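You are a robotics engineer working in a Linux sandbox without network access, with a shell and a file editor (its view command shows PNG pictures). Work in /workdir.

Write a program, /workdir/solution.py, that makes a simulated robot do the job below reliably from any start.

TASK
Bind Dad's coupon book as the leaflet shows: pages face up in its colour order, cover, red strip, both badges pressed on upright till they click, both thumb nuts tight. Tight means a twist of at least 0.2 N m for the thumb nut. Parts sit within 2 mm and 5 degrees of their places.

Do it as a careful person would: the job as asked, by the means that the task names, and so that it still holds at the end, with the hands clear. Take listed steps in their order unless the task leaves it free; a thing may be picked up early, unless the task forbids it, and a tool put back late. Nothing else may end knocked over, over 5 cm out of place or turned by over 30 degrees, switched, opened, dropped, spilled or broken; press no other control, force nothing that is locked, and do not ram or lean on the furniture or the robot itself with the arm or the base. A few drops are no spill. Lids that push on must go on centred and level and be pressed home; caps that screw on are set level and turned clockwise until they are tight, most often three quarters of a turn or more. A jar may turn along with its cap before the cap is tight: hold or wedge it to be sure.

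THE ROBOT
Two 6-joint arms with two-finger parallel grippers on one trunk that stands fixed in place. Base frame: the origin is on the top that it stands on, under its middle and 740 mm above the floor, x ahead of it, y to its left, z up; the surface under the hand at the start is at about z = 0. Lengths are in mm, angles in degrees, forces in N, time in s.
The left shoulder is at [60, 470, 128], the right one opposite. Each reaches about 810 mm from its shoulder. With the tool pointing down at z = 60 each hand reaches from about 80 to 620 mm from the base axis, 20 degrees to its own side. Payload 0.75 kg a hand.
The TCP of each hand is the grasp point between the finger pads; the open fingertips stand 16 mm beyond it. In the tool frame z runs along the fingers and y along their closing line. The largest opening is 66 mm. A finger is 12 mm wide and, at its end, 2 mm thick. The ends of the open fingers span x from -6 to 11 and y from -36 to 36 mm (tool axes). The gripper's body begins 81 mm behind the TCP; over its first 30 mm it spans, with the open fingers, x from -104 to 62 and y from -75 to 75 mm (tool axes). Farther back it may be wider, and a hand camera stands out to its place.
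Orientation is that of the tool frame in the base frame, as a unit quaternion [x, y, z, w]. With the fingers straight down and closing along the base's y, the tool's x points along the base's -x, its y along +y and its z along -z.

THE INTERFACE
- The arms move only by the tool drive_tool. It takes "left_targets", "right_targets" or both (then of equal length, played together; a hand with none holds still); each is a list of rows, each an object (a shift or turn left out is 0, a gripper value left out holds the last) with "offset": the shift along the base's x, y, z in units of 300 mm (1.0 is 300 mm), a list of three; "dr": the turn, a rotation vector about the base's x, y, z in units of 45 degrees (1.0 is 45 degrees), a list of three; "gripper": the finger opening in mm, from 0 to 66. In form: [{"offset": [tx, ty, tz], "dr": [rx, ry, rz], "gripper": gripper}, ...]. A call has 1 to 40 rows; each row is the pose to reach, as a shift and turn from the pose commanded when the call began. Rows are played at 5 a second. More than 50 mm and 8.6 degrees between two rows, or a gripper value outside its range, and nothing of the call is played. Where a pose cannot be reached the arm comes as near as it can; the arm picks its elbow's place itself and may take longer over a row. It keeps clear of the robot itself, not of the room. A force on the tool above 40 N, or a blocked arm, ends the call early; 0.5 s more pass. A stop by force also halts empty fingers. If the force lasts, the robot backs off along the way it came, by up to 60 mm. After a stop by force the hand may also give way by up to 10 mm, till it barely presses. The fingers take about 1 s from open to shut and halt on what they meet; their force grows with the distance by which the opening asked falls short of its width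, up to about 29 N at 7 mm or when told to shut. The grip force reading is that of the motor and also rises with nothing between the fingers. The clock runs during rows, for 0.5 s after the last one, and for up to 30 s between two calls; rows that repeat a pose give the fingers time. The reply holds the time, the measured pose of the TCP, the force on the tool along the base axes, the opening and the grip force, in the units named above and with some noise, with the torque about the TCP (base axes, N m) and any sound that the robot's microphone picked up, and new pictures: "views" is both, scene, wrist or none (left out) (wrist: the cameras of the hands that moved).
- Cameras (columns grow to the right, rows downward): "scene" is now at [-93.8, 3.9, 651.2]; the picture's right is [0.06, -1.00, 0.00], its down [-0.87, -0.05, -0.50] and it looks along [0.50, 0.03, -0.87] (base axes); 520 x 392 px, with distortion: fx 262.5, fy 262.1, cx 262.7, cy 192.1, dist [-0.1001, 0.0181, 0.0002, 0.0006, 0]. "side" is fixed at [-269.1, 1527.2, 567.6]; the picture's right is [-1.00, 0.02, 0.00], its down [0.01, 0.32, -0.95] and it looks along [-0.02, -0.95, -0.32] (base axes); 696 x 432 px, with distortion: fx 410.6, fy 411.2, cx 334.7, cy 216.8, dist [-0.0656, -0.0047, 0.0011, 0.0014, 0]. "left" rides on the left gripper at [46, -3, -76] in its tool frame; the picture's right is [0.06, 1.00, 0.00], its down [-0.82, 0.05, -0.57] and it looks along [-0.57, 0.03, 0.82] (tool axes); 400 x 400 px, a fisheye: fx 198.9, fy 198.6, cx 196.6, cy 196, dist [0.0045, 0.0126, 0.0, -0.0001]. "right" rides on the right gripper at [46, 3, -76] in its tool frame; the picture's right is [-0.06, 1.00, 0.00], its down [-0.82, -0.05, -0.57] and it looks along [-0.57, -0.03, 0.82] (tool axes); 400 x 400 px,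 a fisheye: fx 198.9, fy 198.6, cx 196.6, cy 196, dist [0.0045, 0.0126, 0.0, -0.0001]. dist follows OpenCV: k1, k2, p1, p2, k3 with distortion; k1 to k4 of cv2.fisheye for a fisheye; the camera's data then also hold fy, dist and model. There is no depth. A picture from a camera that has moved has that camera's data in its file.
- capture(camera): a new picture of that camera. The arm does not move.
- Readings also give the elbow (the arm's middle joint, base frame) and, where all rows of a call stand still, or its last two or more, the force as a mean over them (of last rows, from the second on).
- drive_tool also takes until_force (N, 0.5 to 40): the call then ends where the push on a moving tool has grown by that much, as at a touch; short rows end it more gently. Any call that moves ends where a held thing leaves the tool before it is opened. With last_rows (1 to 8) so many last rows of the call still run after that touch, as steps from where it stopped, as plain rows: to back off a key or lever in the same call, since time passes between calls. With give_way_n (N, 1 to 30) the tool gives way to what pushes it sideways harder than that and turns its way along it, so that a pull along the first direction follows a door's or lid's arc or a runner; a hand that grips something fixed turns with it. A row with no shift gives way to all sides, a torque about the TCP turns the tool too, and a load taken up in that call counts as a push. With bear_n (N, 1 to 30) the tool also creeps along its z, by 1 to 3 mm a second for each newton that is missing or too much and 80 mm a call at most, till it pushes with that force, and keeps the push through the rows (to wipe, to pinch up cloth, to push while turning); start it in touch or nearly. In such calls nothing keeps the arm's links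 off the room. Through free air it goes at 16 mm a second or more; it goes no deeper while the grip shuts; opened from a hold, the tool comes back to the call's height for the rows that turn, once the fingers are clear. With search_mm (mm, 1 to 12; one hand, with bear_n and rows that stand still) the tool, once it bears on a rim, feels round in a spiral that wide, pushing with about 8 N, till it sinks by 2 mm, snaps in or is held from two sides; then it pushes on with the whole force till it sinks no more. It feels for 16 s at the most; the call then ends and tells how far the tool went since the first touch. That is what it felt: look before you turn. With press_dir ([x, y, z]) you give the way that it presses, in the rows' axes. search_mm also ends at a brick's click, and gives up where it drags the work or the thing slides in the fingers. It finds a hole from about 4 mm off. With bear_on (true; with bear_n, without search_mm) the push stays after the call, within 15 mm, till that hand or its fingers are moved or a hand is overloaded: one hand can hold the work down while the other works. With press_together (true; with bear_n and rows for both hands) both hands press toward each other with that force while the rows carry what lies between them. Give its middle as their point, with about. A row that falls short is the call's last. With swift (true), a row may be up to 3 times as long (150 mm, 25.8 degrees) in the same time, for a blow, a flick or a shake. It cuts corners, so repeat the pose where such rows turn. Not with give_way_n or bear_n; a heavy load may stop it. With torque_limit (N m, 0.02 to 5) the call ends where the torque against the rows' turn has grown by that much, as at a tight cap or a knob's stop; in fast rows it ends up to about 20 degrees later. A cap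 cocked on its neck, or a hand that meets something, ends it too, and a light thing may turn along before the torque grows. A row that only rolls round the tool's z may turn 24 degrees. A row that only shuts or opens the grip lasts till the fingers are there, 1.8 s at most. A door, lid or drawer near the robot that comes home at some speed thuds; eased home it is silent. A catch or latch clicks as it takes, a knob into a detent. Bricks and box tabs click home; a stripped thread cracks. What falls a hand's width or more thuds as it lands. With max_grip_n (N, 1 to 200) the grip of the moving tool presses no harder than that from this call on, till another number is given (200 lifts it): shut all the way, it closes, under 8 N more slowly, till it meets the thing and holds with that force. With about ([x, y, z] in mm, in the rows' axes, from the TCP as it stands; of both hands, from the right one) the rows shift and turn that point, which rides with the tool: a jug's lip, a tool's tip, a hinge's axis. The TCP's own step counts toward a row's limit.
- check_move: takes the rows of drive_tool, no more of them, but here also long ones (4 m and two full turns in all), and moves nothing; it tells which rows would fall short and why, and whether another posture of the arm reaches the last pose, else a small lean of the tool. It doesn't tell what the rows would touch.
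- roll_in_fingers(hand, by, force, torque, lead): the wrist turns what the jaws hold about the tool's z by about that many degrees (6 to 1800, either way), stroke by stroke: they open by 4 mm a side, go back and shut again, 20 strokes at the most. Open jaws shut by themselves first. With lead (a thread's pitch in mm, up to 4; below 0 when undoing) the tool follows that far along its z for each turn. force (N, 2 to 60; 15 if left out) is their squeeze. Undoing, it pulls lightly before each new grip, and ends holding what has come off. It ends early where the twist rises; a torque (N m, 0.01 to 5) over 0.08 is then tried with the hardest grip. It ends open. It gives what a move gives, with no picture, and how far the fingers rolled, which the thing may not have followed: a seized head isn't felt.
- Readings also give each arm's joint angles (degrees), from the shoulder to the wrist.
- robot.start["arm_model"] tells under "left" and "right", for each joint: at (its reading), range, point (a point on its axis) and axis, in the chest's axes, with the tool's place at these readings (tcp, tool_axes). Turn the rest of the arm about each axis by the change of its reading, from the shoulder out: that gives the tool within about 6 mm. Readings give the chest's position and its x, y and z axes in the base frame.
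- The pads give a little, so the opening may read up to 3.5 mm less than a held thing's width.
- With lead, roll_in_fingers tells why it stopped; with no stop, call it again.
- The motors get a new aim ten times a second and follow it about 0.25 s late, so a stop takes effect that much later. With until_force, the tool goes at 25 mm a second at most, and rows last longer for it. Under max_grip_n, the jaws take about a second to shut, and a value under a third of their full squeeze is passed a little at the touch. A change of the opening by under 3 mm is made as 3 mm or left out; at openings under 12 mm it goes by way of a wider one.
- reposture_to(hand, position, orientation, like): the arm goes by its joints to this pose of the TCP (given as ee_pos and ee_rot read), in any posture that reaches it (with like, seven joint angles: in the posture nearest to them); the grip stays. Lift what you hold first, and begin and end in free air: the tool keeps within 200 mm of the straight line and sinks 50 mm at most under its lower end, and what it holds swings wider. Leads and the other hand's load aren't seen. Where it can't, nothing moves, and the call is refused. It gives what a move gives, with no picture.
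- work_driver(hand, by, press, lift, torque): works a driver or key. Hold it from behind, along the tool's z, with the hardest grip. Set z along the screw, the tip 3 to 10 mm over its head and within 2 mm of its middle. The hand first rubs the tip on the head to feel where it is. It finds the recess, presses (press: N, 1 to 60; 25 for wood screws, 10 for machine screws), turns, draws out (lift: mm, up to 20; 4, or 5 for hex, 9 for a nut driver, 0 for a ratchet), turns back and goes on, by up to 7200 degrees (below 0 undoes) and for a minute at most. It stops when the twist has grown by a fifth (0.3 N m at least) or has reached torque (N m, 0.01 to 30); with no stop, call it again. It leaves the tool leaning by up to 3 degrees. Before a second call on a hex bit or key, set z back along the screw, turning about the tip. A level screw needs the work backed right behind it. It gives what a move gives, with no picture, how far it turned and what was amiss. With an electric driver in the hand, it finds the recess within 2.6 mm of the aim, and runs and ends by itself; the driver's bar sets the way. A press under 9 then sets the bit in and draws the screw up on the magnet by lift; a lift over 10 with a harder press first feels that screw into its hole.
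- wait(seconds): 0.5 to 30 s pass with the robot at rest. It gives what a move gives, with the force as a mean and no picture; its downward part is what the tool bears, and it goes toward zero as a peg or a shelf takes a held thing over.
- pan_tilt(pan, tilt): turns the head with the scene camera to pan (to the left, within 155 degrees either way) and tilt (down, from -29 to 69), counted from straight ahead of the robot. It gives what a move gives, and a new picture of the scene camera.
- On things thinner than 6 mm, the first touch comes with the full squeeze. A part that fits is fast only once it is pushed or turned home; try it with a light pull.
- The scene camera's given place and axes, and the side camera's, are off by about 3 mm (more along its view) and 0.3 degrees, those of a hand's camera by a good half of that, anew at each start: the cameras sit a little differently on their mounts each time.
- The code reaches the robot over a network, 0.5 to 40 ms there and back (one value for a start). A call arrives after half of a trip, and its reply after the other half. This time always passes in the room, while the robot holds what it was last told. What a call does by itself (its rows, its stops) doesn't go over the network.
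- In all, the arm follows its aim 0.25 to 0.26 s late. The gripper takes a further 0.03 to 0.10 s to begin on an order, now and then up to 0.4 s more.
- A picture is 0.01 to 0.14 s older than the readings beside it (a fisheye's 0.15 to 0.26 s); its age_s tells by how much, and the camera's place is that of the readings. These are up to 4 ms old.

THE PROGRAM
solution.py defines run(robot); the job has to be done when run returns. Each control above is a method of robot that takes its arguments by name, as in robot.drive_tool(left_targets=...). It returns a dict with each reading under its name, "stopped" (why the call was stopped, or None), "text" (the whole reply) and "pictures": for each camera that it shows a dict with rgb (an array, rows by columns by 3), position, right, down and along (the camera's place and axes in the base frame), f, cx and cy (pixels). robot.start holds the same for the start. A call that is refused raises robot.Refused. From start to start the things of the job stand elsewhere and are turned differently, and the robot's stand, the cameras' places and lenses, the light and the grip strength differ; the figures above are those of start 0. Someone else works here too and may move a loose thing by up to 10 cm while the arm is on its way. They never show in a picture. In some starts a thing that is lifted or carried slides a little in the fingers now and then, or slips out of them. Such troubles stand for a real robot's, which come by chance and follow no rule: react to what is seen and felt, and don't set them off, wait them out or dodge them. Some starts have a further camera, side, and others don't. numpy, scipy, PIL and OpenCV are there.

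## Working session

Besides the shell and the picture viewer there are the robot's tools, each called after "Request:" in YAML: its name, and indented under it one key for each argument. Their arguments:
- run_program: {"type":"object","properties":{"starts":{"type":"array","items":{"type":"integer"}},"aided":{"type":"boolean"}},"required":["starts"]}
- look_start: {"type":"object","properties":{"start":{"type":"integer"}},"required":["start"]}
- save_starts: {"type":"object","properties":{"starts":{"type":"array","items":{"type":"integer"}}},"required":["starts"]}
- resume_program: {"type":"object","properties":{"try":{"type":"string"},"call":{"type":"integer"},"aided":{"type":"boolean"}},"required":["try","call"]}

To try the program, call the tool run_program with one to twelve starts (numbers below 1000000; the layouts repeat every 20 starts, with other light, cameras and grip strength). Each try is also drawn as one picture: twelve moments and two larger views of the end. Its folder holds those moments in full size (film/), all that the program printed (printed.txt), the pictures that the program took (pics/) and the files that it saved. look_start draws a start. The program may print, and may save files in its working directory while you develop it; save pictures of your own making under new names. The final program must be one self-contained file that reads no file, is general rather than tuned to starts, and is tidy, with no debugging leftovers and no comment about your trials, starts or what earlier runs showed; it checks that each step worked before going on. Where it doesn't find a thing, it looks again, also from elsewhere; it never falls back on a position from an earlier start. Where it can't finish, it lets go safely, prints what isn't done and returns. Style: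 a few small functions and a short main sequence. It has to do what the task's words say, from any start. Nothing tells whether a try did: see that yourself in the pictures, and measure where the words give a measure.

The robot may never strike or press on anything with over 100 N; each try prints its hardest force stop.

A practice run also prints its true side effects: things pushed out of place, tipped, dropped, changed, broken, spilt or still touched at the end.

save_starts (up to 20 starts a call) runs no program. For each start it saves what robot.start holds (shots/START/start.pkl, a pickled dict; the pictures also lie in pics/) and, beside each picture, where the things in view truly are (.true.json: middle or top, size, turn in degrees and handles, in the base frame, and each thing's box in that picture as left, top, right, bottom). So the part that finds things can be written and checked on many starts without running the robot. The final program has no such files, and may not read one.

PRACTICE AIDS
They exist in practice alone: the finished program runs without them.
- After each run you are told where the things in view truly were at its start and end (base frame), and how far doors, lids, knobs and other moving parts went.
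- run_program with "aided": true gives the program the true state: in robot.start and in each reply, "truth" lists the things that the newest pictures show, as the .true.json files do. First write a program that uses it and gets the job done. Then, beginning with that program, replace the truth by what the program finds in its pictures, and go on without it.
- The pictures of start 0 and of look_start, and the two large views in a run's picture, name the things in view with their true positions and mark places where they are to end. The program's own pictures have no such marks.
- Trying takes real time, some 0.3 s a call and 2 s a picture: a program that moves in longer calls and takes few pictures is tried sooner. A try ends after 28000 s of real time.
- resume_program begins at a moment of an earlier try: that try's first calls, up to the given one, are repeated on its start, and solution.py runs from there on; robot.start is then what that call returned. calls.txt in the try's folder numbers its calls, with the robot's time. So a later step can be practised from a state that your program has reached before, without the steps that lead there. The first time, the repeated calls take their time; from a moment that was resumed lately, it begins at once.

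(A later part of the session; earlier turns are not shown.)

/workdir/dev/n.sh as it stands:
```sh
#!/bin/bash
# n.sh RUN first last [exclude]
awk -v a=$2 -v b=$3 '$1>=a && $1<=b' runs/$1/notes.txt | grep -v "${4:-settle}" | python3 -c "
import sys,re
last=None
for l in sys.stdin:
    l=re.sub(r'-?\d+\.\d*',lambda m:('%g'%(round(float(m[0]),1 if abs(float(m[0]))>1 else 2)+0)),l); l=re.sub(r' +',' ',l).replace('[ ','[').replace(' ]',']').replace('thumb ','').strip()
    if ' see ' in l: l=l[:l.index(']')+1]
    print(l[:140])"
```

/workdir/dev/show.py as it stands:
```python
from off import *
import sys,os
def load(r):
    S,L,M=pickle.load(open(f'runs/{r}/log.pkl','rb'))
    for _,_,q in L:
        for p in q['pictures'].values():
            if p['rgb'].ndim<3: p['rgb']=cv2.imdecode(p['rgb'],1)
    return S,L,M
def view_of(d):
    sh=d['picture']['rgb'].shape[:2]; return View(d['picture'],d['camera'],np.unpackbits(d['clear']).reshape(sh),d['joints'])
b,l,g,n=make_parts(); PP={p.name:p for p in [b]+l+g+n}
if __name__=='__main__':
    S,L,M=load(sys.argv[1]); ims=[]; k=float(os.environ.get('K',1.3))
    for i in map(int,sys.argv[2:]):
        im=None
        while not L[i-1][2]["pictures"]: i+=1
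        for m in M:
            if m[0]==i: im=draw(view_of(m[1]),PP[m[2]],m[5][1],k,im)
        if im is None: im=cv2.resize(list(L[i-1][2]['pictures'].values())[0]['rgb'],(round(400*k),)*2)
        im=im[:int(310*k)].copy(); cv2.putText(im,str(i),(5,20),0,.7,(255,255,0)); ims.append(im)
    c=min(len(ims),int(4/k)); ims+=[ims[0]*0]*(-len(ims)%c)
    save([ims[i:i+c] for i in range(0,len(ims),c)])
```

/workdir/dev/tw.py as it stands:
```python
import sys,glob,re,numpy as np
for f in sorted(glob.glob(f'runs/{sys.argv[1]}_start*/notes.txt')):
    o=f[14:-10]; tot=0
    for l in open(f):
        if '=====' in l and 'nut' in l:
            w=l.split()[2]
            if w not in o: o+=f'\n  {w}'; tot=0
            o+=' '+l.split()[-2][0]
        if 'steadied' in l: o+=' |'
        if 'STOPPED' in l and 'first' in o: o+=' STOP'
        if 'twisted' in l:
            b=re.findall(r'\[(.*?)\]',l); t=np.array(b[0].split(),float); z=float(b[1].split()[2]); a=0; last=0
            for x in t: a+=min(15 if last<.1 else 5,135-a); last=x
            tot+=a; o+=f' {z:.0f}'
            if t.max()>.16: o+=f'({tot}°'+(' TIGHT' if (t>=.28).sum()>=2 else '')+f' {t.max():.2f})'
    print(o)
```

Request:
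run_program:
  starts: [60,61,62,63,64,66,69,70,74,76,77,79]

```text
start 60: the program ran to its end; ended at 2125 s after 1125 calls; force stops 0; side effects: none; picture: runs/031_start60/film.png
truly, at the start (base frame, mm): book back board middle [318.0, 81.0, 23.0], turned -31.0 degrees; coupon page middle [339.0, 404.0, 20.0], turned -88.0 degrees; coupon page middle [380.0, 267.0, 20.0], turned 2.0 degrees; coupon page middle [445.0, -281.0, 20.0], turned -90.0 degrees; coupon page middle [249.0, 401.0, 20.0], turned -88.0 degrees; coupon page middle [265.0, -281.0, 20.0], turned -90.0 degrees; coupon page middle [429.0, 408.0, 20.0], turned -88.0 degrees; book front board middle [355.0, -275.0, 22.0], turned -90.0 degrees; spine strip middle [355.0, -168.0, 21.0], turned 0.0 degrees; star badge middle [244.0, 261.0, 11.0], turned -88.0 degrees; thumb nut middle [169.0, -262.0, 7.0], turned 20.0 degrees; heart badge middle [455.0, -117.0, 11.0], turned -90.0 degrees; thumb nut middle [350.0, -117.0, 13.0], turned -90.0 degrees; cover tray middle [355.0, -230.0, 9.0], turned -90.0 degrees; page tray middle [341.0, 360.0, 9.0], turned -88.0 degrees; coupon book leaflet middle [621.0, 55.0, 133.0], turned -88.0 degrees
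truly, at the end (base frame, mm): book back board middle [234.0, 9.0, 23.0], turned -180.0 degrees; coupon page middle [234.0, 10.0, 9.0], turned 180.0 degrees; coupon page middle [235.0, 10.0, 12.0], turned 180.0 degrees; coupon page middle [235.0, 9.0, 15.0], turned 180.0 degrees; coupon page middle [235.0, 9.0, 18.0], turned -180.0 degrees; coupon page middle [234.0, 9.0, 21.0], turned -180.0 degrees; coupon page middle [234.0, 9.0, 24.0], turned -180.0 degrees; book front board middle [240.0, 9.0, 30.0], turned -180.0 degrees; spine strip middle [240.0, -10.0, 31.0], turned 1.0 degrees; star badge middle [294.0, 21.0, 34.0], turned 180.0 degrees; thumb nut middle [285.0, -11.0, 41.0], turned -33.0 degrees; heart badge middle [186.0, 20.0, 34.0], turned -179.0 degrees; thumb nut middle [195.0, -11.0, 41.0], turned -129.0 degrees; page tray middle [341.0, 360.0, 9.0], turned -88.0 degrees; cover tray middle [355.0, -230.0, 9.0], turned -90.0 degrees; red t-shirt middle [629.0, 460.0, 35.0], its own corners (two of the hem, then the upper outer ends) [[548.0, 465.0, 2.0], [624.0, 483.0, 1.0], [645.0, 362.0, 1.0], [568.0, 533.0, 3.0]], the middle of its top edge [720.0, 407.0, 2.0], 17% lying open
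truly, parts that move: blue gift mailer left front ear turns from 90 (shut) to 0 (open) degrees: -0 at the start, -0 to -0 on the way, -0 at the end
first thumb nut: stopped in row 3 (right hand): the held thing left the tool; the commanded pose is now the me
The book is bound.

start 61: the program ran to its end; ended at 1948 s after 1058 calls; force stops 0; side effects: none; picture: runs/031_start61/film.png
truly, at the start (base frame, mm): book back board middle [250.0, -65.0, 23.0], turned -1.0 degrees; coupon page middle [336.0, 332.0, 20.0], turned -91.0 degrees; coupon page middle [369.0, 193.0, 20.0], turned -1.0 degrees; coupon page middle [433.0, -323.0, 20.0], turned -89.0 degrees; coupon page middle [246.0, 333.0, 20.0], turned -91.0 degrees; coupon page middle [253.0, -327.0, 20.0], turned -89.0 degrees; coupon page middle [425.0, 331.0, 20.0], turned -91.0 degrees; book front board middle [342.0, -319.0, 22.0], turned -89.0 degrees; spine strip middle [340.0, -212.0, 21.0], turned 1.0 degrees; star badge middle [233.0, 195.0, 11.0], turned -91.0 degrees; thumb nut middle [216.0, -192.0, 13.0], turned -51.0 degrees; heart badge middle [439.0, -159.0, 11.0], turned -89.0 degrees; thumb nut middle [334.0, -161.0, 13.0], turned -89.0 degrees; cover tray middle [341.0, -274.0, 9.0], turned -89.0 degrees; page tray middle [335.0, 288.0, 9.0], turned -91.0 degrees; coupon book leaflet middle [622.0, 20.0, 133.0], turned -89.0 degrees
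truly, at the end (base frame, mm): book back board middle [230.0, -11.0, 23.0], turned 174.0 degrees; coupon page middle [231.0, -11.0, 9.0], turned 174.0 degrees; coupon page middle [230.0, -10.0, 12.0], turned 174.0 degrees; coupon page middle [231.0, -12.0, 15.0], turned 174.0 degrees; coupon page middle [231.0, -11.0, 18.0], turned 174.0 degrees; coupon page middle [231.0, -12.0, 21.0], turned 174.0 degrees; coupon page middle [231.0, -12.0, 24.0], turned 174.0 degrees; book front board middle [237.0, -13.0, 30.0], turned 174.0 degrees; spine strip middle [235.0, -31.0, 31.0], turned -6.0 degrees; star badge middle [292.0, -7.0, 34.0], turned 174.0 degrees; thumb nut middle [279.0, -37.0, 41.0], turned -100.0 degrees; heart badge middle [184.0, 5.0, 34.0], turned 173.0 degrees; thumb nut middle [189.0, -27.0, 41.0], turned -135.0 degrees; page tray middle [335.0, 288.0, 9.0], turned -91.0 degrees; cover tray middle [341.0, -275.0, 9.0], turned -89.0 degrees; red t-shirt middle [629.0, 410.0, 35.0], its own corners (two of the hem, then the upper outer ends) [[548.0, 415.0, 2.0], [624.0, 433.0, 1.0], [645.0, 312.0, 1.0], [568.0, 483.0, 3.0]], the middle of its top edge [721.0, 357.0, 2.0], 17% lying open
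The book is bound.

start 62: the program ran to its end; ended at 2220 s after 1172 calls; force stops 0; side effects: none; picture: runs/031_start62/film.png
truly, at the start (base frame, mm): book back board middle [274.0, -1.0, 23.0], turned 42.0 degrees; coupon page middle [355.0, 364.0, 20.0], turned -90.0 degrees; coupon page middle [391.0, 225.0, 20.0], turned 0.0 degrees; coupon page middle [437.0, -329.0, 20.0], turned -89.0 degrees; coupon page middle [265.0, 364.0, 20.0], turned -90.0 degrees; coupon page middle [257.0, -331.0, 20.0], turned -89.0 degrees; coupon page middle [445.0, 364.0, 20.0], turned -90.0 degrees; book front board middle [347.0, -324.0, 22.0], turned -89.0 degrees; spine strip middle [346.0, -217.0, 21.0], turned 1.0 degrees; star badge middle [255.0, 225.0, 11.0], turned -90.0 degrees; thumb nut middle [166.0, -279.0, 7.0], turned -105.0 degrees; heart badge middle [445.0, -165.0, 11.0], turned -89.0 degrees; thumb nut middle [340.0, -166.0, 13.0], turned -89.0 degrees; page tray middle [355.0, 320.0, 9.0], turned -90.0 degrees; cover tray middle [347.0, -279.0, 9.0], turned -89.0 degrees; coupon book leaflet middle [622.0, 1.0, 133.0], turned -91.0 degrees
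truly, at the end (base frame, mm): book back board middle [238.0, -40.0, 23.0], turned -179.0 degrees; coupon page middle [238.0, -40.0, 9.0], turned -179.0 degrees; coupon page middle [238.0, -40.0, 12.0], turned -179.0 degrees; coupon page middle [237.0, -40.0, 15.0], turned -179.0 degrees; coupon page middle [237.0, -40.0, 18.0], turned -179.0 degrees; coupon page middle [238.0, -40.0, 21.0], turned -179.0 degrees; coupon page middle [238.0, -40.0, 24.0], turned -180.0 degrees; book front board middle [244.0, -40.0, 30.0], turned -179.0 degrees; spine strip middle [244.0, -59.0, 31.0], turned 2.0 degrees; star badge middle [298.0, -27.0, 34.0], turned -178.0 degrees; thumb nut middle [289.0, -59.0, 41.0], turned 42.0 degrees; heart badge middle [190.0, -29.0, 34.0], turned -178.0 degrees; thumb nut middle [199.0, -60.0, 41.0], turned -140.0 degrees; page tray middle [355.0, 320.0, 9.0], turned -90.0 degrees; cover tray middle [347.0, -279.0, 9.0], turned -89.0 degrees; red t-shirt middle [629.0, 410.0, 35.0], its own corners (two of the hem, then the upper outer ends) [[548.0, 415.0, 2.0], [624.0, 433.0, 1.0], [645.0, 312.0, 1.0], [568.0, 483.0, 3.0]], the middle of its top edge [721.0, 357.0, 2.0], 17% lying open
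orange page: stopped in row 7 (left hand): the held thing left the tool; the commanded pose is now the measure
heart badge: the heart badge has moved
The book is bound.

start 63: the program ran to its end; ended at 1958 s after 1060 calls; force stops 0; side effects: none; picture: runs/031_start63/film.png
truly, at the start (base frame, mm): book back board middle [239.0, 31.0, 23.0], turned -15.0 degrees; coupon page middle [342.0, 377.0, 20.0], turned -93.0 degrees; coupon page middle [372.0, 236.0, 20.0], turned -3.0 degrees; coupon page middle [437.0, -319.0, 20.0], turned -89.0 degrees; coupon page middle [253.0, 381.0, 20.0], turned -93.0 degrees; coupon page middle [257.0, -323.0, 20.0], turned -89.0 degrees; coupon page middle [432.0, 372.0, 20.0], turned -93.0 degrees; book front board middle [347.0, -315.0, 22.0], turned -89.0 degrees; spine strip middle [345.0, -208.0, 21.0], turned 1.0 degrees; star badge middle [236.0, 243.0, 11.0], turned -93.0 degrees; thumb nut middle [188.0, -311.0, 7.0], turned -114.0 degrees; heart badge middle [444.0, -155.0, 11.0], turned -89.0 degrees; thumb nut middle [339.0, -157.0, 13.0], turned -89.0 degrees; page tray middle [340.0, 333.0, 9.0], turned -93.0 degrees; cover tray middle [346.0, -270.0, 9.0], turned -89.0 degrees; coupon book leaflet middle [620.0, 4.0, 133.0], turned -87.0 degrees
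truly, at the end (base frame, mm): book back board middle [232.0, -3.0, 23.0], turned 170.0 degrees; coupon page middle [232.0, -3.0, 9.0], turned 170.0 degrees; coupon page middle [232.0, -3.0, 12.0], turned 171.0 degrees; coupon page middle [232.0, -4.0, 15.0], turned 170.0 degrees; coupon page middle [232.0, -4.0, 18.0], turned 170.0 degrees; coupon page middle [232.0, -4.0, 21.0], turned 170.0 degrees; coupon page middle [232.0, -4.0, 24.0], turned 170.0 degrees; book front board middle [238.0, -5.0, 30.0], turned 170.0 degrees; spine strip middle [234.0, -24.0, 31.0], turned -9.0 degrees; star badge middle [293.0, -2.0, 33.0], turned 171.0 degrees; thumb nut middle [278.0, -31.0, 41.0], turned -168.0 degrees; heart badge middle [187.0, 16.0, 34.0], turned 171.0 degrees; thumb nut middle [190.0, -16.0, 41.0], turned -147.0 degrees; page tray middle [340.0, 333.0, 9.0], turned -93.0 degrees; cover tray middle [346.0, -270.0, 9.0], turned -89.0 degrees; red t-shirt middle [629.0, 410.0, 35.0], its own corners (two of the hem, then the upper outer ends) [[548.0, 415.0, 2.0], [624.0, 433.0, 1.0], [645.0, 312.0, 1.0], [568.0, 483.0, 3.0]], the middle of its top edge [721.0, 357.0, 2.0], 17% lying open
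The book is bound.

start 64: the program ran to its end; ended at 2176 s after 1137 calls; force stops 0; side effects: none; picture: runs/031_start64/film.png
truly, at the start (base frame, mm): book back board middle [269.0, 91.0, 23.0], turned 26.0 degrees; coupon page middle [355.0, 367.0, 20.0], turned -90.0 degrees; coupon page middle [392.0, 228.0, 20.0], turned 0.0 degrees; coupon page middle [440.0, -316.0, 20.0], turned -91.0 degrees; coupon page middle [265.0, 366.0, 20.0], turned -90.0 degrees; coupon page middle [260.0, -313.0, 20.0], turned -91.0 degrees; coupon page middle [445.0, 368.0, 20.0], turned -90.0 degrees; book front board middle [350.0, -308.0, 22.0], turned -91.0 degrees; spine strip middle [352.0, -202.0, 21.0], turned -1.0 degrees; star badge middle [256.0, 227.0, 11.0], turned -90.0 degrees; thumb nut middle [240.0, -173.0, 13.0], turned -5.0 degrees; heart badge middle [453.0, -153.0, 11.0], turned -91.0 degrees; thumb nut middle [349.0, -150.0, 13.0], turned -91.0 degrees; page tray middle [355.0, 323.0, 9.0], turned -90.0 degrees; cover tray middle [351.0, -263.0, 9.0], turned -91.0 degrees; coupon book leaflet middle [615.0, 20.0, 133.0], turned -90.0 degrees
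truly, at the end (base frame, mm): book back board middle [245.0, 6.0, 23.0], turned 174.0 degrees; coupon page middle [244.0, 7.0, 9.0], turned 174.0 degrees; coupon page middle [245.0, 6.0, 12.0], turned 173.0 degrees; coupon page middle [245.0, 6.0, 15.0], turned 174.0 degrees; coupon page middle [245.0, 6.0, 18.0], turned 173.0 degrees; coupon page middle [244.0, 6.0, 21.0], turned 173.0 degrees; coupon page middle [245.0, 6.0, 24.0], turned 174.0 degrees; book front board middle [251.0, 5.0, 30.0], turned 174.0 degrees; spine strip middle [249.0, -14.0, 31.0], turned -6.0 degrees; star badge middle [306.0, 11.0, 34.0], turned 175.0 degrees; thumb nut middle [293.0, -19.0, 41.0], turned -53.0 degrees; heart badge middle [199.0, 23.0, 34.0], turned 175.0 degrees; thumb nut middle [204.0, -9.0, 41.0], turned -139.0 degrees; page tray middle [355.0, 323.0, 9.0], turned -90.0 degrees; cover tray middle [351.0, -263.0, 9.0], turned -91.0 degrees; red t-shirt middle [629.0, 410.0, 35.0], its own corners (two of the hem, then the upper outer ends) [[548.0, 415.0, 2.0], [624.0, 433.0, 1.0], [645.0, 312.0, 1.0], [568.0, 483.0, 3.0]], the middle of its top edge [721.0, 357.0, 2.0], 17% lying open
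first thumb nut: the first thumb nut has moved
The book is bound.

start 66: the program ran to its end; ended at 2060 s after 1114 calls; force stops 0; side effects: none; picture: runs/031_start66/film.png
truly, at the start (base frame, mm): book back board middle [280.0, 50.0, 23.0], turned 152.0 degrees; coupon page middle [340.0, 348.0, 20.0], turned -88.0 degrees; coupon page middle [380.0, 210.0, 20.0], turned 2.0 degrees; coupon page middle [445.0, -331.0, 20.0], turned -90.0 degrees; coupon page middle [250.0, 346.0, 20.0], turned -88.0 degrees; coupon page middle [265.0, -331.0, 20.0], turned -90.0 degrees; coupon page middle [430.0, 351.0, 20.0], turned -88.0 degrees; book front board middle [355.0, -325.0, 22.0], turned -90.0 degrees; spine strip middle [355.0, -218.0, 21.0], turned 0.0 degrees; star badge middle [244.0, 206.0, 11.0], turned -88.0 degrees; thumb nut middle [232.0, -166.0, 13.0], turned -41.0 degrees; heart badge middle [455.0, -167.0, 11.0], turned -90.0 degrees; thumb nut middle [350.0, -167.0, 13.0], turned -90.0 degrees; page tray middle [341.0, 304.0, 9.0], turned -88.0 degrees; cover tray middle [355.0, -280.0, 9.0], turned -90.0 degrees; coupon book leaflet middle [623.0, 54.0, 133.0], turned -89.0 degrees
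truly, at the end (base frame, mm): book back board middle [233.0, -13.0, 23.0], turned 170.0 degrees; coupon page middle [232.0, -12.0, 9.0], turned 170.0 degrees; coupon page middle [232.0, -13.0, 12.0], turned 170.0 degrees; coupon page middle [232.0, -13.0, 15.0], turned 170.0 degrees; coupon page middle [232.0, -13.0, 18.0], turned 170.0 degrees; coupon page middle [233.0, -13.0, 21.0], turned 170.0 degrees; coupon page middle [233.0, -13.0, 24.0], turned 170.0 degrees; book front board middle [239.0, -15.0, 30.0], turned 170.0 degrees; spine strip middle [236.0, -33.0, 31.0], turned -10.0 degrees; star badge middle [295.0, -12.0, 34.0], turned 170.0 degrees; thumb nut middle [279.0, -41.0, 41.0], turned -97.0 degrees; heart badge middle [188.0, 7.0, 34.0], turned 170.0 degrees; thumb nut middle [191.0, -26.0, 41.0], turned 87.0 degrees; page tray middle [341.0, 305.0, 9.0], turned -88.0 degrees; cover tray middle [355.0, -280.0, 9.0], turned -90.0 degrees; red t-shirt middle [629.0, 410.0, 35.0], its own corners (two of the hem, then the upper outer ends) [[548.0, 415.0, 2.0], [624.0, 433.0, 1.0], [645.0, 312.0, 1.0], [568.0, 483.0, 3.0]], the middle of its top edge [721.0, 357.0, 2.0], 17% lying open
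The book is bound.

start 69: the program ran to its end; ended at 1405 s after 665 calls; force stops 0; side effects: none; picture: runs/031_start69/film.png
truly, at the start (base frame, mm): book back board middle [321.0, 70.0, 23.0], turned -154.0 degrees; coupon page middle [355.0, 364.0, 20.0], turned -90.0 degrees; coupon page middle [391.0, 225.0, 20.0], turned 0.0 degrees; coupon page middle [445.0, -331.0, 20.0], turned -90.0 degrees; coupon page middle [265.0, 364.0, 20.0], turned -90.0 degrees; coupon page middle [265.0, -331.0, 20.0], turned -90.0 degrees; coupon page middle [445.0, 364.0, 20.0], turned -90.0 degrees; book front board middle [355.0, -325.0, 22.0], turned -90.0 degrees; spine strip middle [355.0, -218.0, 21.0], turned 0.0 degrees; star badge middle [255.0, 225.0, 11.0], turned -90.0 degrees; thumb nut middle [179.0, -251.0, 7.0], turned 107.0 degrees; heart badge middle [455.0, -167.0, 11.0], turned -90.0 degrees; thumb nut middle [350.0, -167.0, 13.0], turned -90.0 degrees; cover tray middle [355.0, -280.0, 9.0], turned -90.0 degrees; page tray middle [355.0, 320.0, 9.0], turned -90.0 degrees; coupon book leaflet middle [615.0, 20.0, 133.0], turned -90.0 degrees
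truly, at the end (base frame, mm): book back board middle [227.0, 2.0, 23.0], turned -179.0 degrees; coupon page middle [228.0, 2.0, 9.0], turned -179.0 degrees; coupon page middle [228.0, 3.0, 12.0], turned -179.0 degrees; coupon page middle [228.0, 2.0, 15.0], turned -180.0 degrees; coupon page middle [228.0, 2.0, 18.0], turned -179.0 degrees; coupon page middle [228.0, 2.0, 21.0], turned -179.0 degrees; coupon page middle [228.0, 3.0, 24.0], turned -179.0 degrees; book front board middle [234.0, 2.0, 29.0], turned -180.0 degrees; spine strip middle [234.0, -18.0, 31.0], turned 1.0 degrees; star badge middle [288.0, 15.0, 33.0], turned -180.0 degrees; thumb nut middle [289.0, -17.0, 45.0], turned 89.0 degrees; heart badge middle [180.0, 14.0, 33.0], turned -180.0 degrees; thumb nut middle [350.0, -167.0, 13.0], turned -90.0 degrees; page tray middle [357.0, 311.0, 9.0], turned -89.0 degrees; cover tray middle [355.0, -280.0, 9.0], turned -90.0 degrees; red t-shirt middle [629.0, 410.0, 35.0], its own corners (two of the hem, then the upper outer ends) [[548.0, 415.0, 2.0], [624.0, 433.0, 1.0], [645.0, 312.0, 1.0], [568.0, 483.0, 3.0]], the middle of its top edge [721.0, 357.0, 2.0], 17% lying open
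star badge: the fingers missed the star badge
first thumb nut: the fingers missed the first thumb nut
first thumb nut: the first thumb nut has moved
first thumb nut: the fingers missed the first thumb nut
first thumb nut: the fingers missed the first thumb nut
Not done: first thumb nut, second thumb nut (the first thumb nut does not get into its place).

start 70: the program ran to its end; ended at 2055 s after 1103 calls; force stops 0; side effects: none; picture: runs/031_start70/film.png
truly, at the start (base frame, mm): book back board middle [363.0, 99.0, 23.0], turned 11.0 degrees; coupon page middle [340.0, 409.0, 20.0], turned -100.0 degrees; coupon page middle [352.0, 265.0, 20.0], turned -10.0 degrees; coupon page middle [445.0, -281.0, 20.0], turned -90.0 degrees; coupon page middle [252.0, 424.0, 20.0], turned -100.0 degrees; coupon page middle [265.0, -281.0, 20.0], turned -90.0 degrees; coupon page middle [429.0, 393.0, 20.0], turned -100.0 degrees; book front board middle [355.0, -275.0, 22.0], turned -90.0 degrees; spine strip middle [355.0, -168.0, 21.0], turned 0.0 degrees; star badge middle [218.0, 289.0, 11.0], turned -100.0 degrees; thumb nut middle [169.0, -253.0, 7.0], turned 175.0 degrees; heart badge middle [455.0, -117.0, 11.0], turned -90.0 degrees; thumb nut middle [350.0, -117.0, 13.0], turned -90.0 degrees; cover tray middle [355.0, -230.0, 9.0], turned -90.0 degrees; page tray middle [333.0, 365.0, 9.0], turned -100.0 degrees; coupon book leaflet middle [615.0, 70.0, 133.0], turned -90.0 degrees
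truly, at the end (base frame, mm): book back board middle [240.0, 6.0, 23.0], turned 175.0 degrees; coupon page middle [241.0, 7.0, 9.0], turned 175.0 degrees; coupon page middle [241.0, 6.0, 12.0], turned 176.0 degrees; coupon page middle [241.0, 6.0, 15.0], turned 176.0 degrees; coupon page middle [240.0, 7.0, 18.0], turned 176.0 degrees; coupon page middle [240.0, 6.0, 21.0], turned 175.0 degrees; coupon page middle [241.0, 6.0, 24.0], turned 175.0 degrees; book front board middle [247.0, 5.0, 30.0], turned 175.0 degrees; spine strip middle [245.0, -14.0, 31.0], turned -4.0 degrees; star badge middle [302.0, 13.0, 34.0], turned 176.0 degrees; thumb nut middle [290.0, -18.0, 41.0], turned -48.0 degrees; heart badge middle [194.0, 21.0, 34.0], turned 174.0 degrees; thumb nut middle [200.0, -10.0, 41.0], turned -3.0 degrees; page tray middle [333.0, 365.0, 9.0], turned -100.0 degrees; cover tray middle [355.0, -230.0, 9.0], turned -90.0 degrees; red t-shirt middle [629.0, 460.0, 35.0], its own corners (two of the hem, then the upper outer ends) [[548.0, 465.0, 2.0], [624.0, 483.0, 1.0], [645.0, 362.0, 1.0], [568.0, 533.0, 3.0]], the middle of its top edge [721.0, 407.0, 2.0], 17% lying open
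truly, parts that move: blue gift mailer front wall turns from 90 (shut) to 0 (open) degrees: 0 at the start, 0 to 0 on the way, 0 at the end; blue gift mailer right front ear turns from 90 (shut) to 0 (open) degrees: -0 at the start, -0 to -0 on the way, -0 at the end; blue gift mailer left front ear turns from 90 (shut) to 0 (open) degrees: -0 at the start, -0 to -0 on the way, -0 at the end
second thumb nut: the second thumb nut has moved
The book is bound.

start 74: the program ran to its end; ended at 1994 s after 1070 calls; force stops 0; side effects: none; picture: runs/031_start74/film.png
truly, at the start (base frame, mm): book back board middle [372.0, 36.0, 23.0], turned -176.0 degrees; coupon page middle [338.0, 330.0, 20.0], turned -98.0 degrees; coupon page middle [355.0, 188.0, 20.0], turned -8.0 degrees; coupon page middle [429.0, -316.0, 20.0], turned -90.0 degrees; coupon page middle [249.0, 342.0, 20.0], turned -98.0 degrees; coupon page middle [249.0, -315.0, 20.0], turned -90.0 degrees; coupon page middle [427.0, 319.0, 20.0], turned -98.0 degrees; book front board middle [339.0, -310.0, 22.0], turned -90.0 degrees; spine strip middle [340.0, -203.0, 21.0], turned 0.0 degrees; star badge middle [220.0, 206.0, 11.0], turned -98.0 degrees; thumb nut middle [244.0, -170.0, 13.0], turned 93.0 degrees; heart badge middle [440.0, -153.0, 11.0], turned -90.0 degrees; thumb nut middle [335.0, -152.0, 13.0], turned -90.0 degrees; page tray middle [332.0, 287.0, 9.0], turned -98.0 degrees; cover tray middle [339.0, -265.0, 9.0], turned -90.0 degrees; coupon book leaflet middle [615.0, 20.0, 133.0], turned -90.0 degrees
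truly, at the end (base frame, mm): book back board middle [236.0, 5.0, 23.0], turned 175.0 degrees; coupon page middle [236.0, 6.0, 9.0], turned 175.0 degrees; coupon page middle [237.0, 5.0, 12.0], turned 175.0 degrees; coupon page middle [236.0, 4.0, 15.0], turned 175.0 degrees; coupon page middle [236.0, 5.0, 18.0], turned 175.0 degrees; coupon page middle [236.0, 4.0, 21.0], turned 175.0 degrees; coupon page middle [236.0, 5.0, 24.0], turned 175.0 degrees; book front board middle [242.0, 4.0, 30.0], turned 175.0 degrees; spine strip middle [241.0, -15.0, 31.0], turned -4.0 degrees; star badge middle [297.0, 11.0, 34.0], turned 176.0 degrees; thumb nut middle [195.0, -11.0, 41.0], turned -123.0 degrees; heart badge middle [190.0, 20.0, 34.0], turned 176.0 degrees; thumb nut middle [285.0, -19.0, 41.0], turned -125.0 degrees; page tray middle [332.0, 287.0, 9.0], turned -98.0 degrees; cover tray middle [339.0, -265.0, 9.0], turned -90.0 degrees; red t-shirt middle [629.0, 410.0, 35.0], its own corners (two of the hem, then the upper outer ends) [[548.0, 415.0, 2.0], [624.0, 433.0, 1.0], [645.0, 312.0, 1.0], [568.0, 483.0, 3.0]], the middle of its top edge [721.0, 357.0, 2.0], 17% lying open
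The book is bound.

start 76: the program ran to its end; ended at 2016 s after 1072 calls; force stops 0; side effects: none; picture: runs/031_start76/film.png
truly, at the start (base frame, mm): book back board middle [316.0, 37.0, 23.0], turned 163.0 degrees; coupon page middle [351.0, 366.0, 20.0], turned -89.0 degrees; coupon page middle [389.0, 227.0, 20.0], turned 1.0 degrees; coupon page middle [445.0, -331.0, 20.0], turned -90.0 degrees; coupon page middle [261.0, 364.0, 20.0], turned -89.0 degrees; coupon page middle [265.0, -331.0, 20.0], turned -90.0 degrees; coupon page middle [441.0, 367.0, 20.0], turned -89.0 degrees; book front board middle [355.0, -325.0, 22.0], turned -90.0 degrees; spine strip middle [355.0, -218.0, 21.0], turned 0.0 degrees; star badge middle [253.0, 225.0, 11.0], turned -89.0 degrees; thumb nut middle [195.0, -163.0, 7.0], turned -49.0 degrees; heart badge middle [455.0, -167.0, 11.0], turned -90.0 degrees; thumb nut middle [350.0, -167.0, 13.0], turned -90.0 degrees; page tray middle [352.0, 322.0, 9.0], turned -89.0 degrees; cover tray middle [355.0, -280.0, 9.0], turned -90.0 degrees; coupon book leaflet middle [615.0, 20.0, 133.0], turned -90.0 degrees
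truly, at the end (base frame, mm): book back board middle [236.0, 0.0, 23.0], turned 178.0 degrees; coupon page middle [235.0, 0.0, 9.0], turned 178.0 degrees; coupon page middle [235.0, -1.0, 12.0], turned 178.0 degrees; coupon page middle [235.0, -1.0, 15.0], turned 178.0 degrees; coupon page middle [235.0, 0.0, 18.0], turned 178.0 degrees; coupon page middle [237.0, 0.0, 21.0], turned 178.0 degrees; coupon page middle [237.0, -1.0, 24.0], turned 178.0 degrees; book front board middle [243.0, -1.0, 30.0], turned 178.0 degrees; spine strip middle [242.0, -20.0, 31.0], turned -1.0 degrees; star badge middle [297.0, 9.0, 34.0], turned 178.0 degrees; thumb nut middle [286.0, -22.0, 41.0], turned 22.0 degrees; heart badge middle [189.0, 13.0, 34.0], turned 178.0 degrees; thumb nut middle [196.0, -19.0, 41.0], turned -124.0 degrees; page tray middle [351.0, 324.0, 9.0], turned -89.0 degrees; cover tray middle [355.0, -280.0, 9.0], turned -90.0 degrees; red t-shirt middle [629.0, 410.0, 35.0], its own corners (two of the hem, then the upper outer ends) [[548.0, 415.0, 2.0], [624.0, 433.0, 1.0], [645.0, 312.0, 1.0], [568.0, 483.0, 3.0]], the middle of its top edge [721.0, 357.0, 2.0], 17% lying open
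truly, parts that move: blue gift mailer front wall turns from 90 (shut) to 0 (open) degrees: 0 at the start, 0 to 0 on the way, 0 at the end
The book is bound.

start 77: the program ran to its end; ended at 2213 s after 1181 calls; force stops 0; side effects: none; picture: runs/031_start77/film.png
truly, at the start (base frame, mm): book back board middle [380.0, 48.0, 23.0], turned 25.0 degrees; coupon page middle [338.0, 365.0, 20.0], turned -96.0 degrees; coupon page middle [359.0, 223.0, 20.0], turned -6.0 degrees; coupon page middle [418.0, -330.0, 20.0], turned -93.0 degrees; coupon page middle [249.0, 375.0, 20.0], turned -96.0 degrees; coupon page middle [239.0, -322.0, 20.0], turned -93.0 degrees; coupon page middle [428.0, 355.0, 20.0], turned -96.0 degrees; book front board middle [329.0, -320.0, 22.0], turned -93.0 degrees; spine strip middle [334.0, -213.0, 21.0], turned -3.0 degrees; star badge middle [223.0, 238.0, 11.0], turned -96.0 degrees; thumb nut middle [226.0, -175.0, 13.0], turned -64.0 degrees; heart badge middle [436.0, -167.0, 11.0], turned -93.0 degrees; thumb nut middle [331.0, -162.0, 13.0], turned -93.0 degrees; page tray middle [333.0, 321.0, 9.0], turned -96.0 degrees; cover tray middle [331.0, -275.0, 9.0], turned -93.0 degrees; coupon book leaflet middle [619.0, 3.0, 133.0], turned -86.0 degrees
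truly, at the end (base frame, mm): book back board middle [237.0, 1.0, 23.0], turned 173.0 degrees; coupon page middle [237.0, 1.0, 9.0], turned 173.0 degrees; coupon page middle [236.0, 1.0, 12.0], turned 173.0 degrees; coupon page middle [236.0, 1.0, 15.0], turned 173.0 degrees; coupon page middle [236.0, 1.0, 18.0], turned 173.0 degrees; coupon page middle [236.0, 1.0, 21.0], turned 173.0 degrees; coupon page middle [236.0, 1.0, 24.0], turned 173.0 degrees; book front board middle [242.0, 0.0, 30.0], turned 174.0 degrees; spine strip middle [239.0, -19.0, 31.0], turned -7.0 degrees; star badge middle [297.0, 6.0, 34.0], turned 170.0 degrees; thumb nut middle [285.0, -25.0, 41.0], turned -127.0 degrees; heart badge middle [189.0, 18.0, 34.0], turned 174.0 degrees; thumb nut middle [195.0, -14.0, 41.0], turned -144.0 degrees; page tray middle [333.0, 321.0, 9.0], turned -96.0 degrees; cover tray middle [331.0, -275.0, 9.0], turned -93.0 degrees; red t-shirt middle [629.0, 410.0, 35.0], its own corners (two of the hem, then the upper outer ends) [[548.0, 415.0, 2.0], [624.0, 433.0, 1.0], [645.0, 312.0, 1.0], [568.0, 483.0, 3.0]], the middle of its top edge [721.0, 357.0, 2.0], 17% lying open
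truly, parts that move: blue gift mailer left front ear turns from 90 (shut) to 0 (open) degrees: -0 at the start, -0 to -0 on the way, -0 at the end; blue gift mailer front wall turns from 90 (shut) to 0 (open) degrees: 0 at the start, 0 to 0 on the way, 0 at the end
green page: stopped in row 6 (left hand): the held thing left the tool; the commanded pose is now the measured
star badge: stopped in row 7 (left hand): the held thing left the tool; the commanded pose is now the measured
The book is bound.

start 79: the program ran to its end; ended at 2271 s after 1191 calls; force stops 0; side effects: none; picture: runs/031_start79/film.png
truly, at the start (base frame, mm): book back board middle [336.0, 13.0, 23.0], turned 132.0 degrees; coupon page middle [354.0, 350.0, 20.0], turned -91.0 degrees; coupon page middle [387.0, 210.0, 20.0], turned -1.0 degrees; coupon page middle [445.0, -331.0, 20.0], turned -90.0 degrees; coupon page middle [264.0, 352.0, 20.0], turned -91.0 degrees; coupon page middle [265.0, -331.0, 20.0], turned -90.0 degrees; coupon page middle [444.0, 348.0, 20.0], turned -91.0 degrees; book front board middle [355.0, -325.0, 22.0], turned -90.0 degrees; spine strip middle [355.0, -218.0, 21.0], turned 0.0 degrees; star badge middle [251.0, 213.0, 11.0], turned -91.0 degrees; thumb nut middle [265.0, -167.0, 13.0], turned -90.0 degrees; heart badge middle [455.0, -167.0, 11.0], turned -90.0 degrees; thumb nut middle [350.0, -167.0, 13.0], turned -90.0 degrees; page tray middle [353.0, 306.0, 9.0], turned -91.0 degrees; cover tray middle [355.0, -280.0, 9.0], turned -90.0 degrees; coupon book leaflet middle [622.0, 17.0, 133.0], turned -90.0 degrees
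truly, at the end (base frame, mm): book back board middle [236.0, -11.0, 23.0], turned 170.0 degrees; coupon page middle [236.0, -11.0, 9.0], turned 170.0 degrees; coupon page middle [236.0, -11.0, 12.0], turned 170.0 degrees; coupon page middle [236.0, -11.0, 15.0], turned 170.0 degrees; coupon page middle [237.0, -11.0, 18.0], turned 170.0 degrees; coupon page middle [237.0, -11.0, 21.0], turned 170.0 degrees; coupon page middle [237.0, -11.0, 24.0], turned 171.0 degrees; book front board middle [243.0, -12.0, 30.0], turned 171.0 degrees; spine strip middle [239.0, -31.0, 31.0], turned -9.0 degrees; star badge middle [298.0, -9.0, 33.0], turned 170.0 degrees; thumb nut middle [283.0, -39.0, 41.0], turned -135.0 degrees; heart badge middle [191.0, 8.0, 33.0], turned 171.0 degrees; thumb nut middle [195.0, -24.0, 41.0], turned -139.0 degrees; page tray middle [353.0, 306.0, 9.0], turned -91.0 degrees; cover tray middle [355.0, -280.0, 9.0], turned -90.0 degrees; red t-shirt middle [629.0, 410.0, 35.0], its own corners (two of the hem, then the upper outer ends) [[548.0, 415.0, 2.0], [624.0, 433.0, 1.0], [645.0, 312.0, 1.0], [568.0, 483.0, 3.0]], the middle of its top edge [721.0, 357.0, 2.0], 17% lying open
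The book is bound.
```

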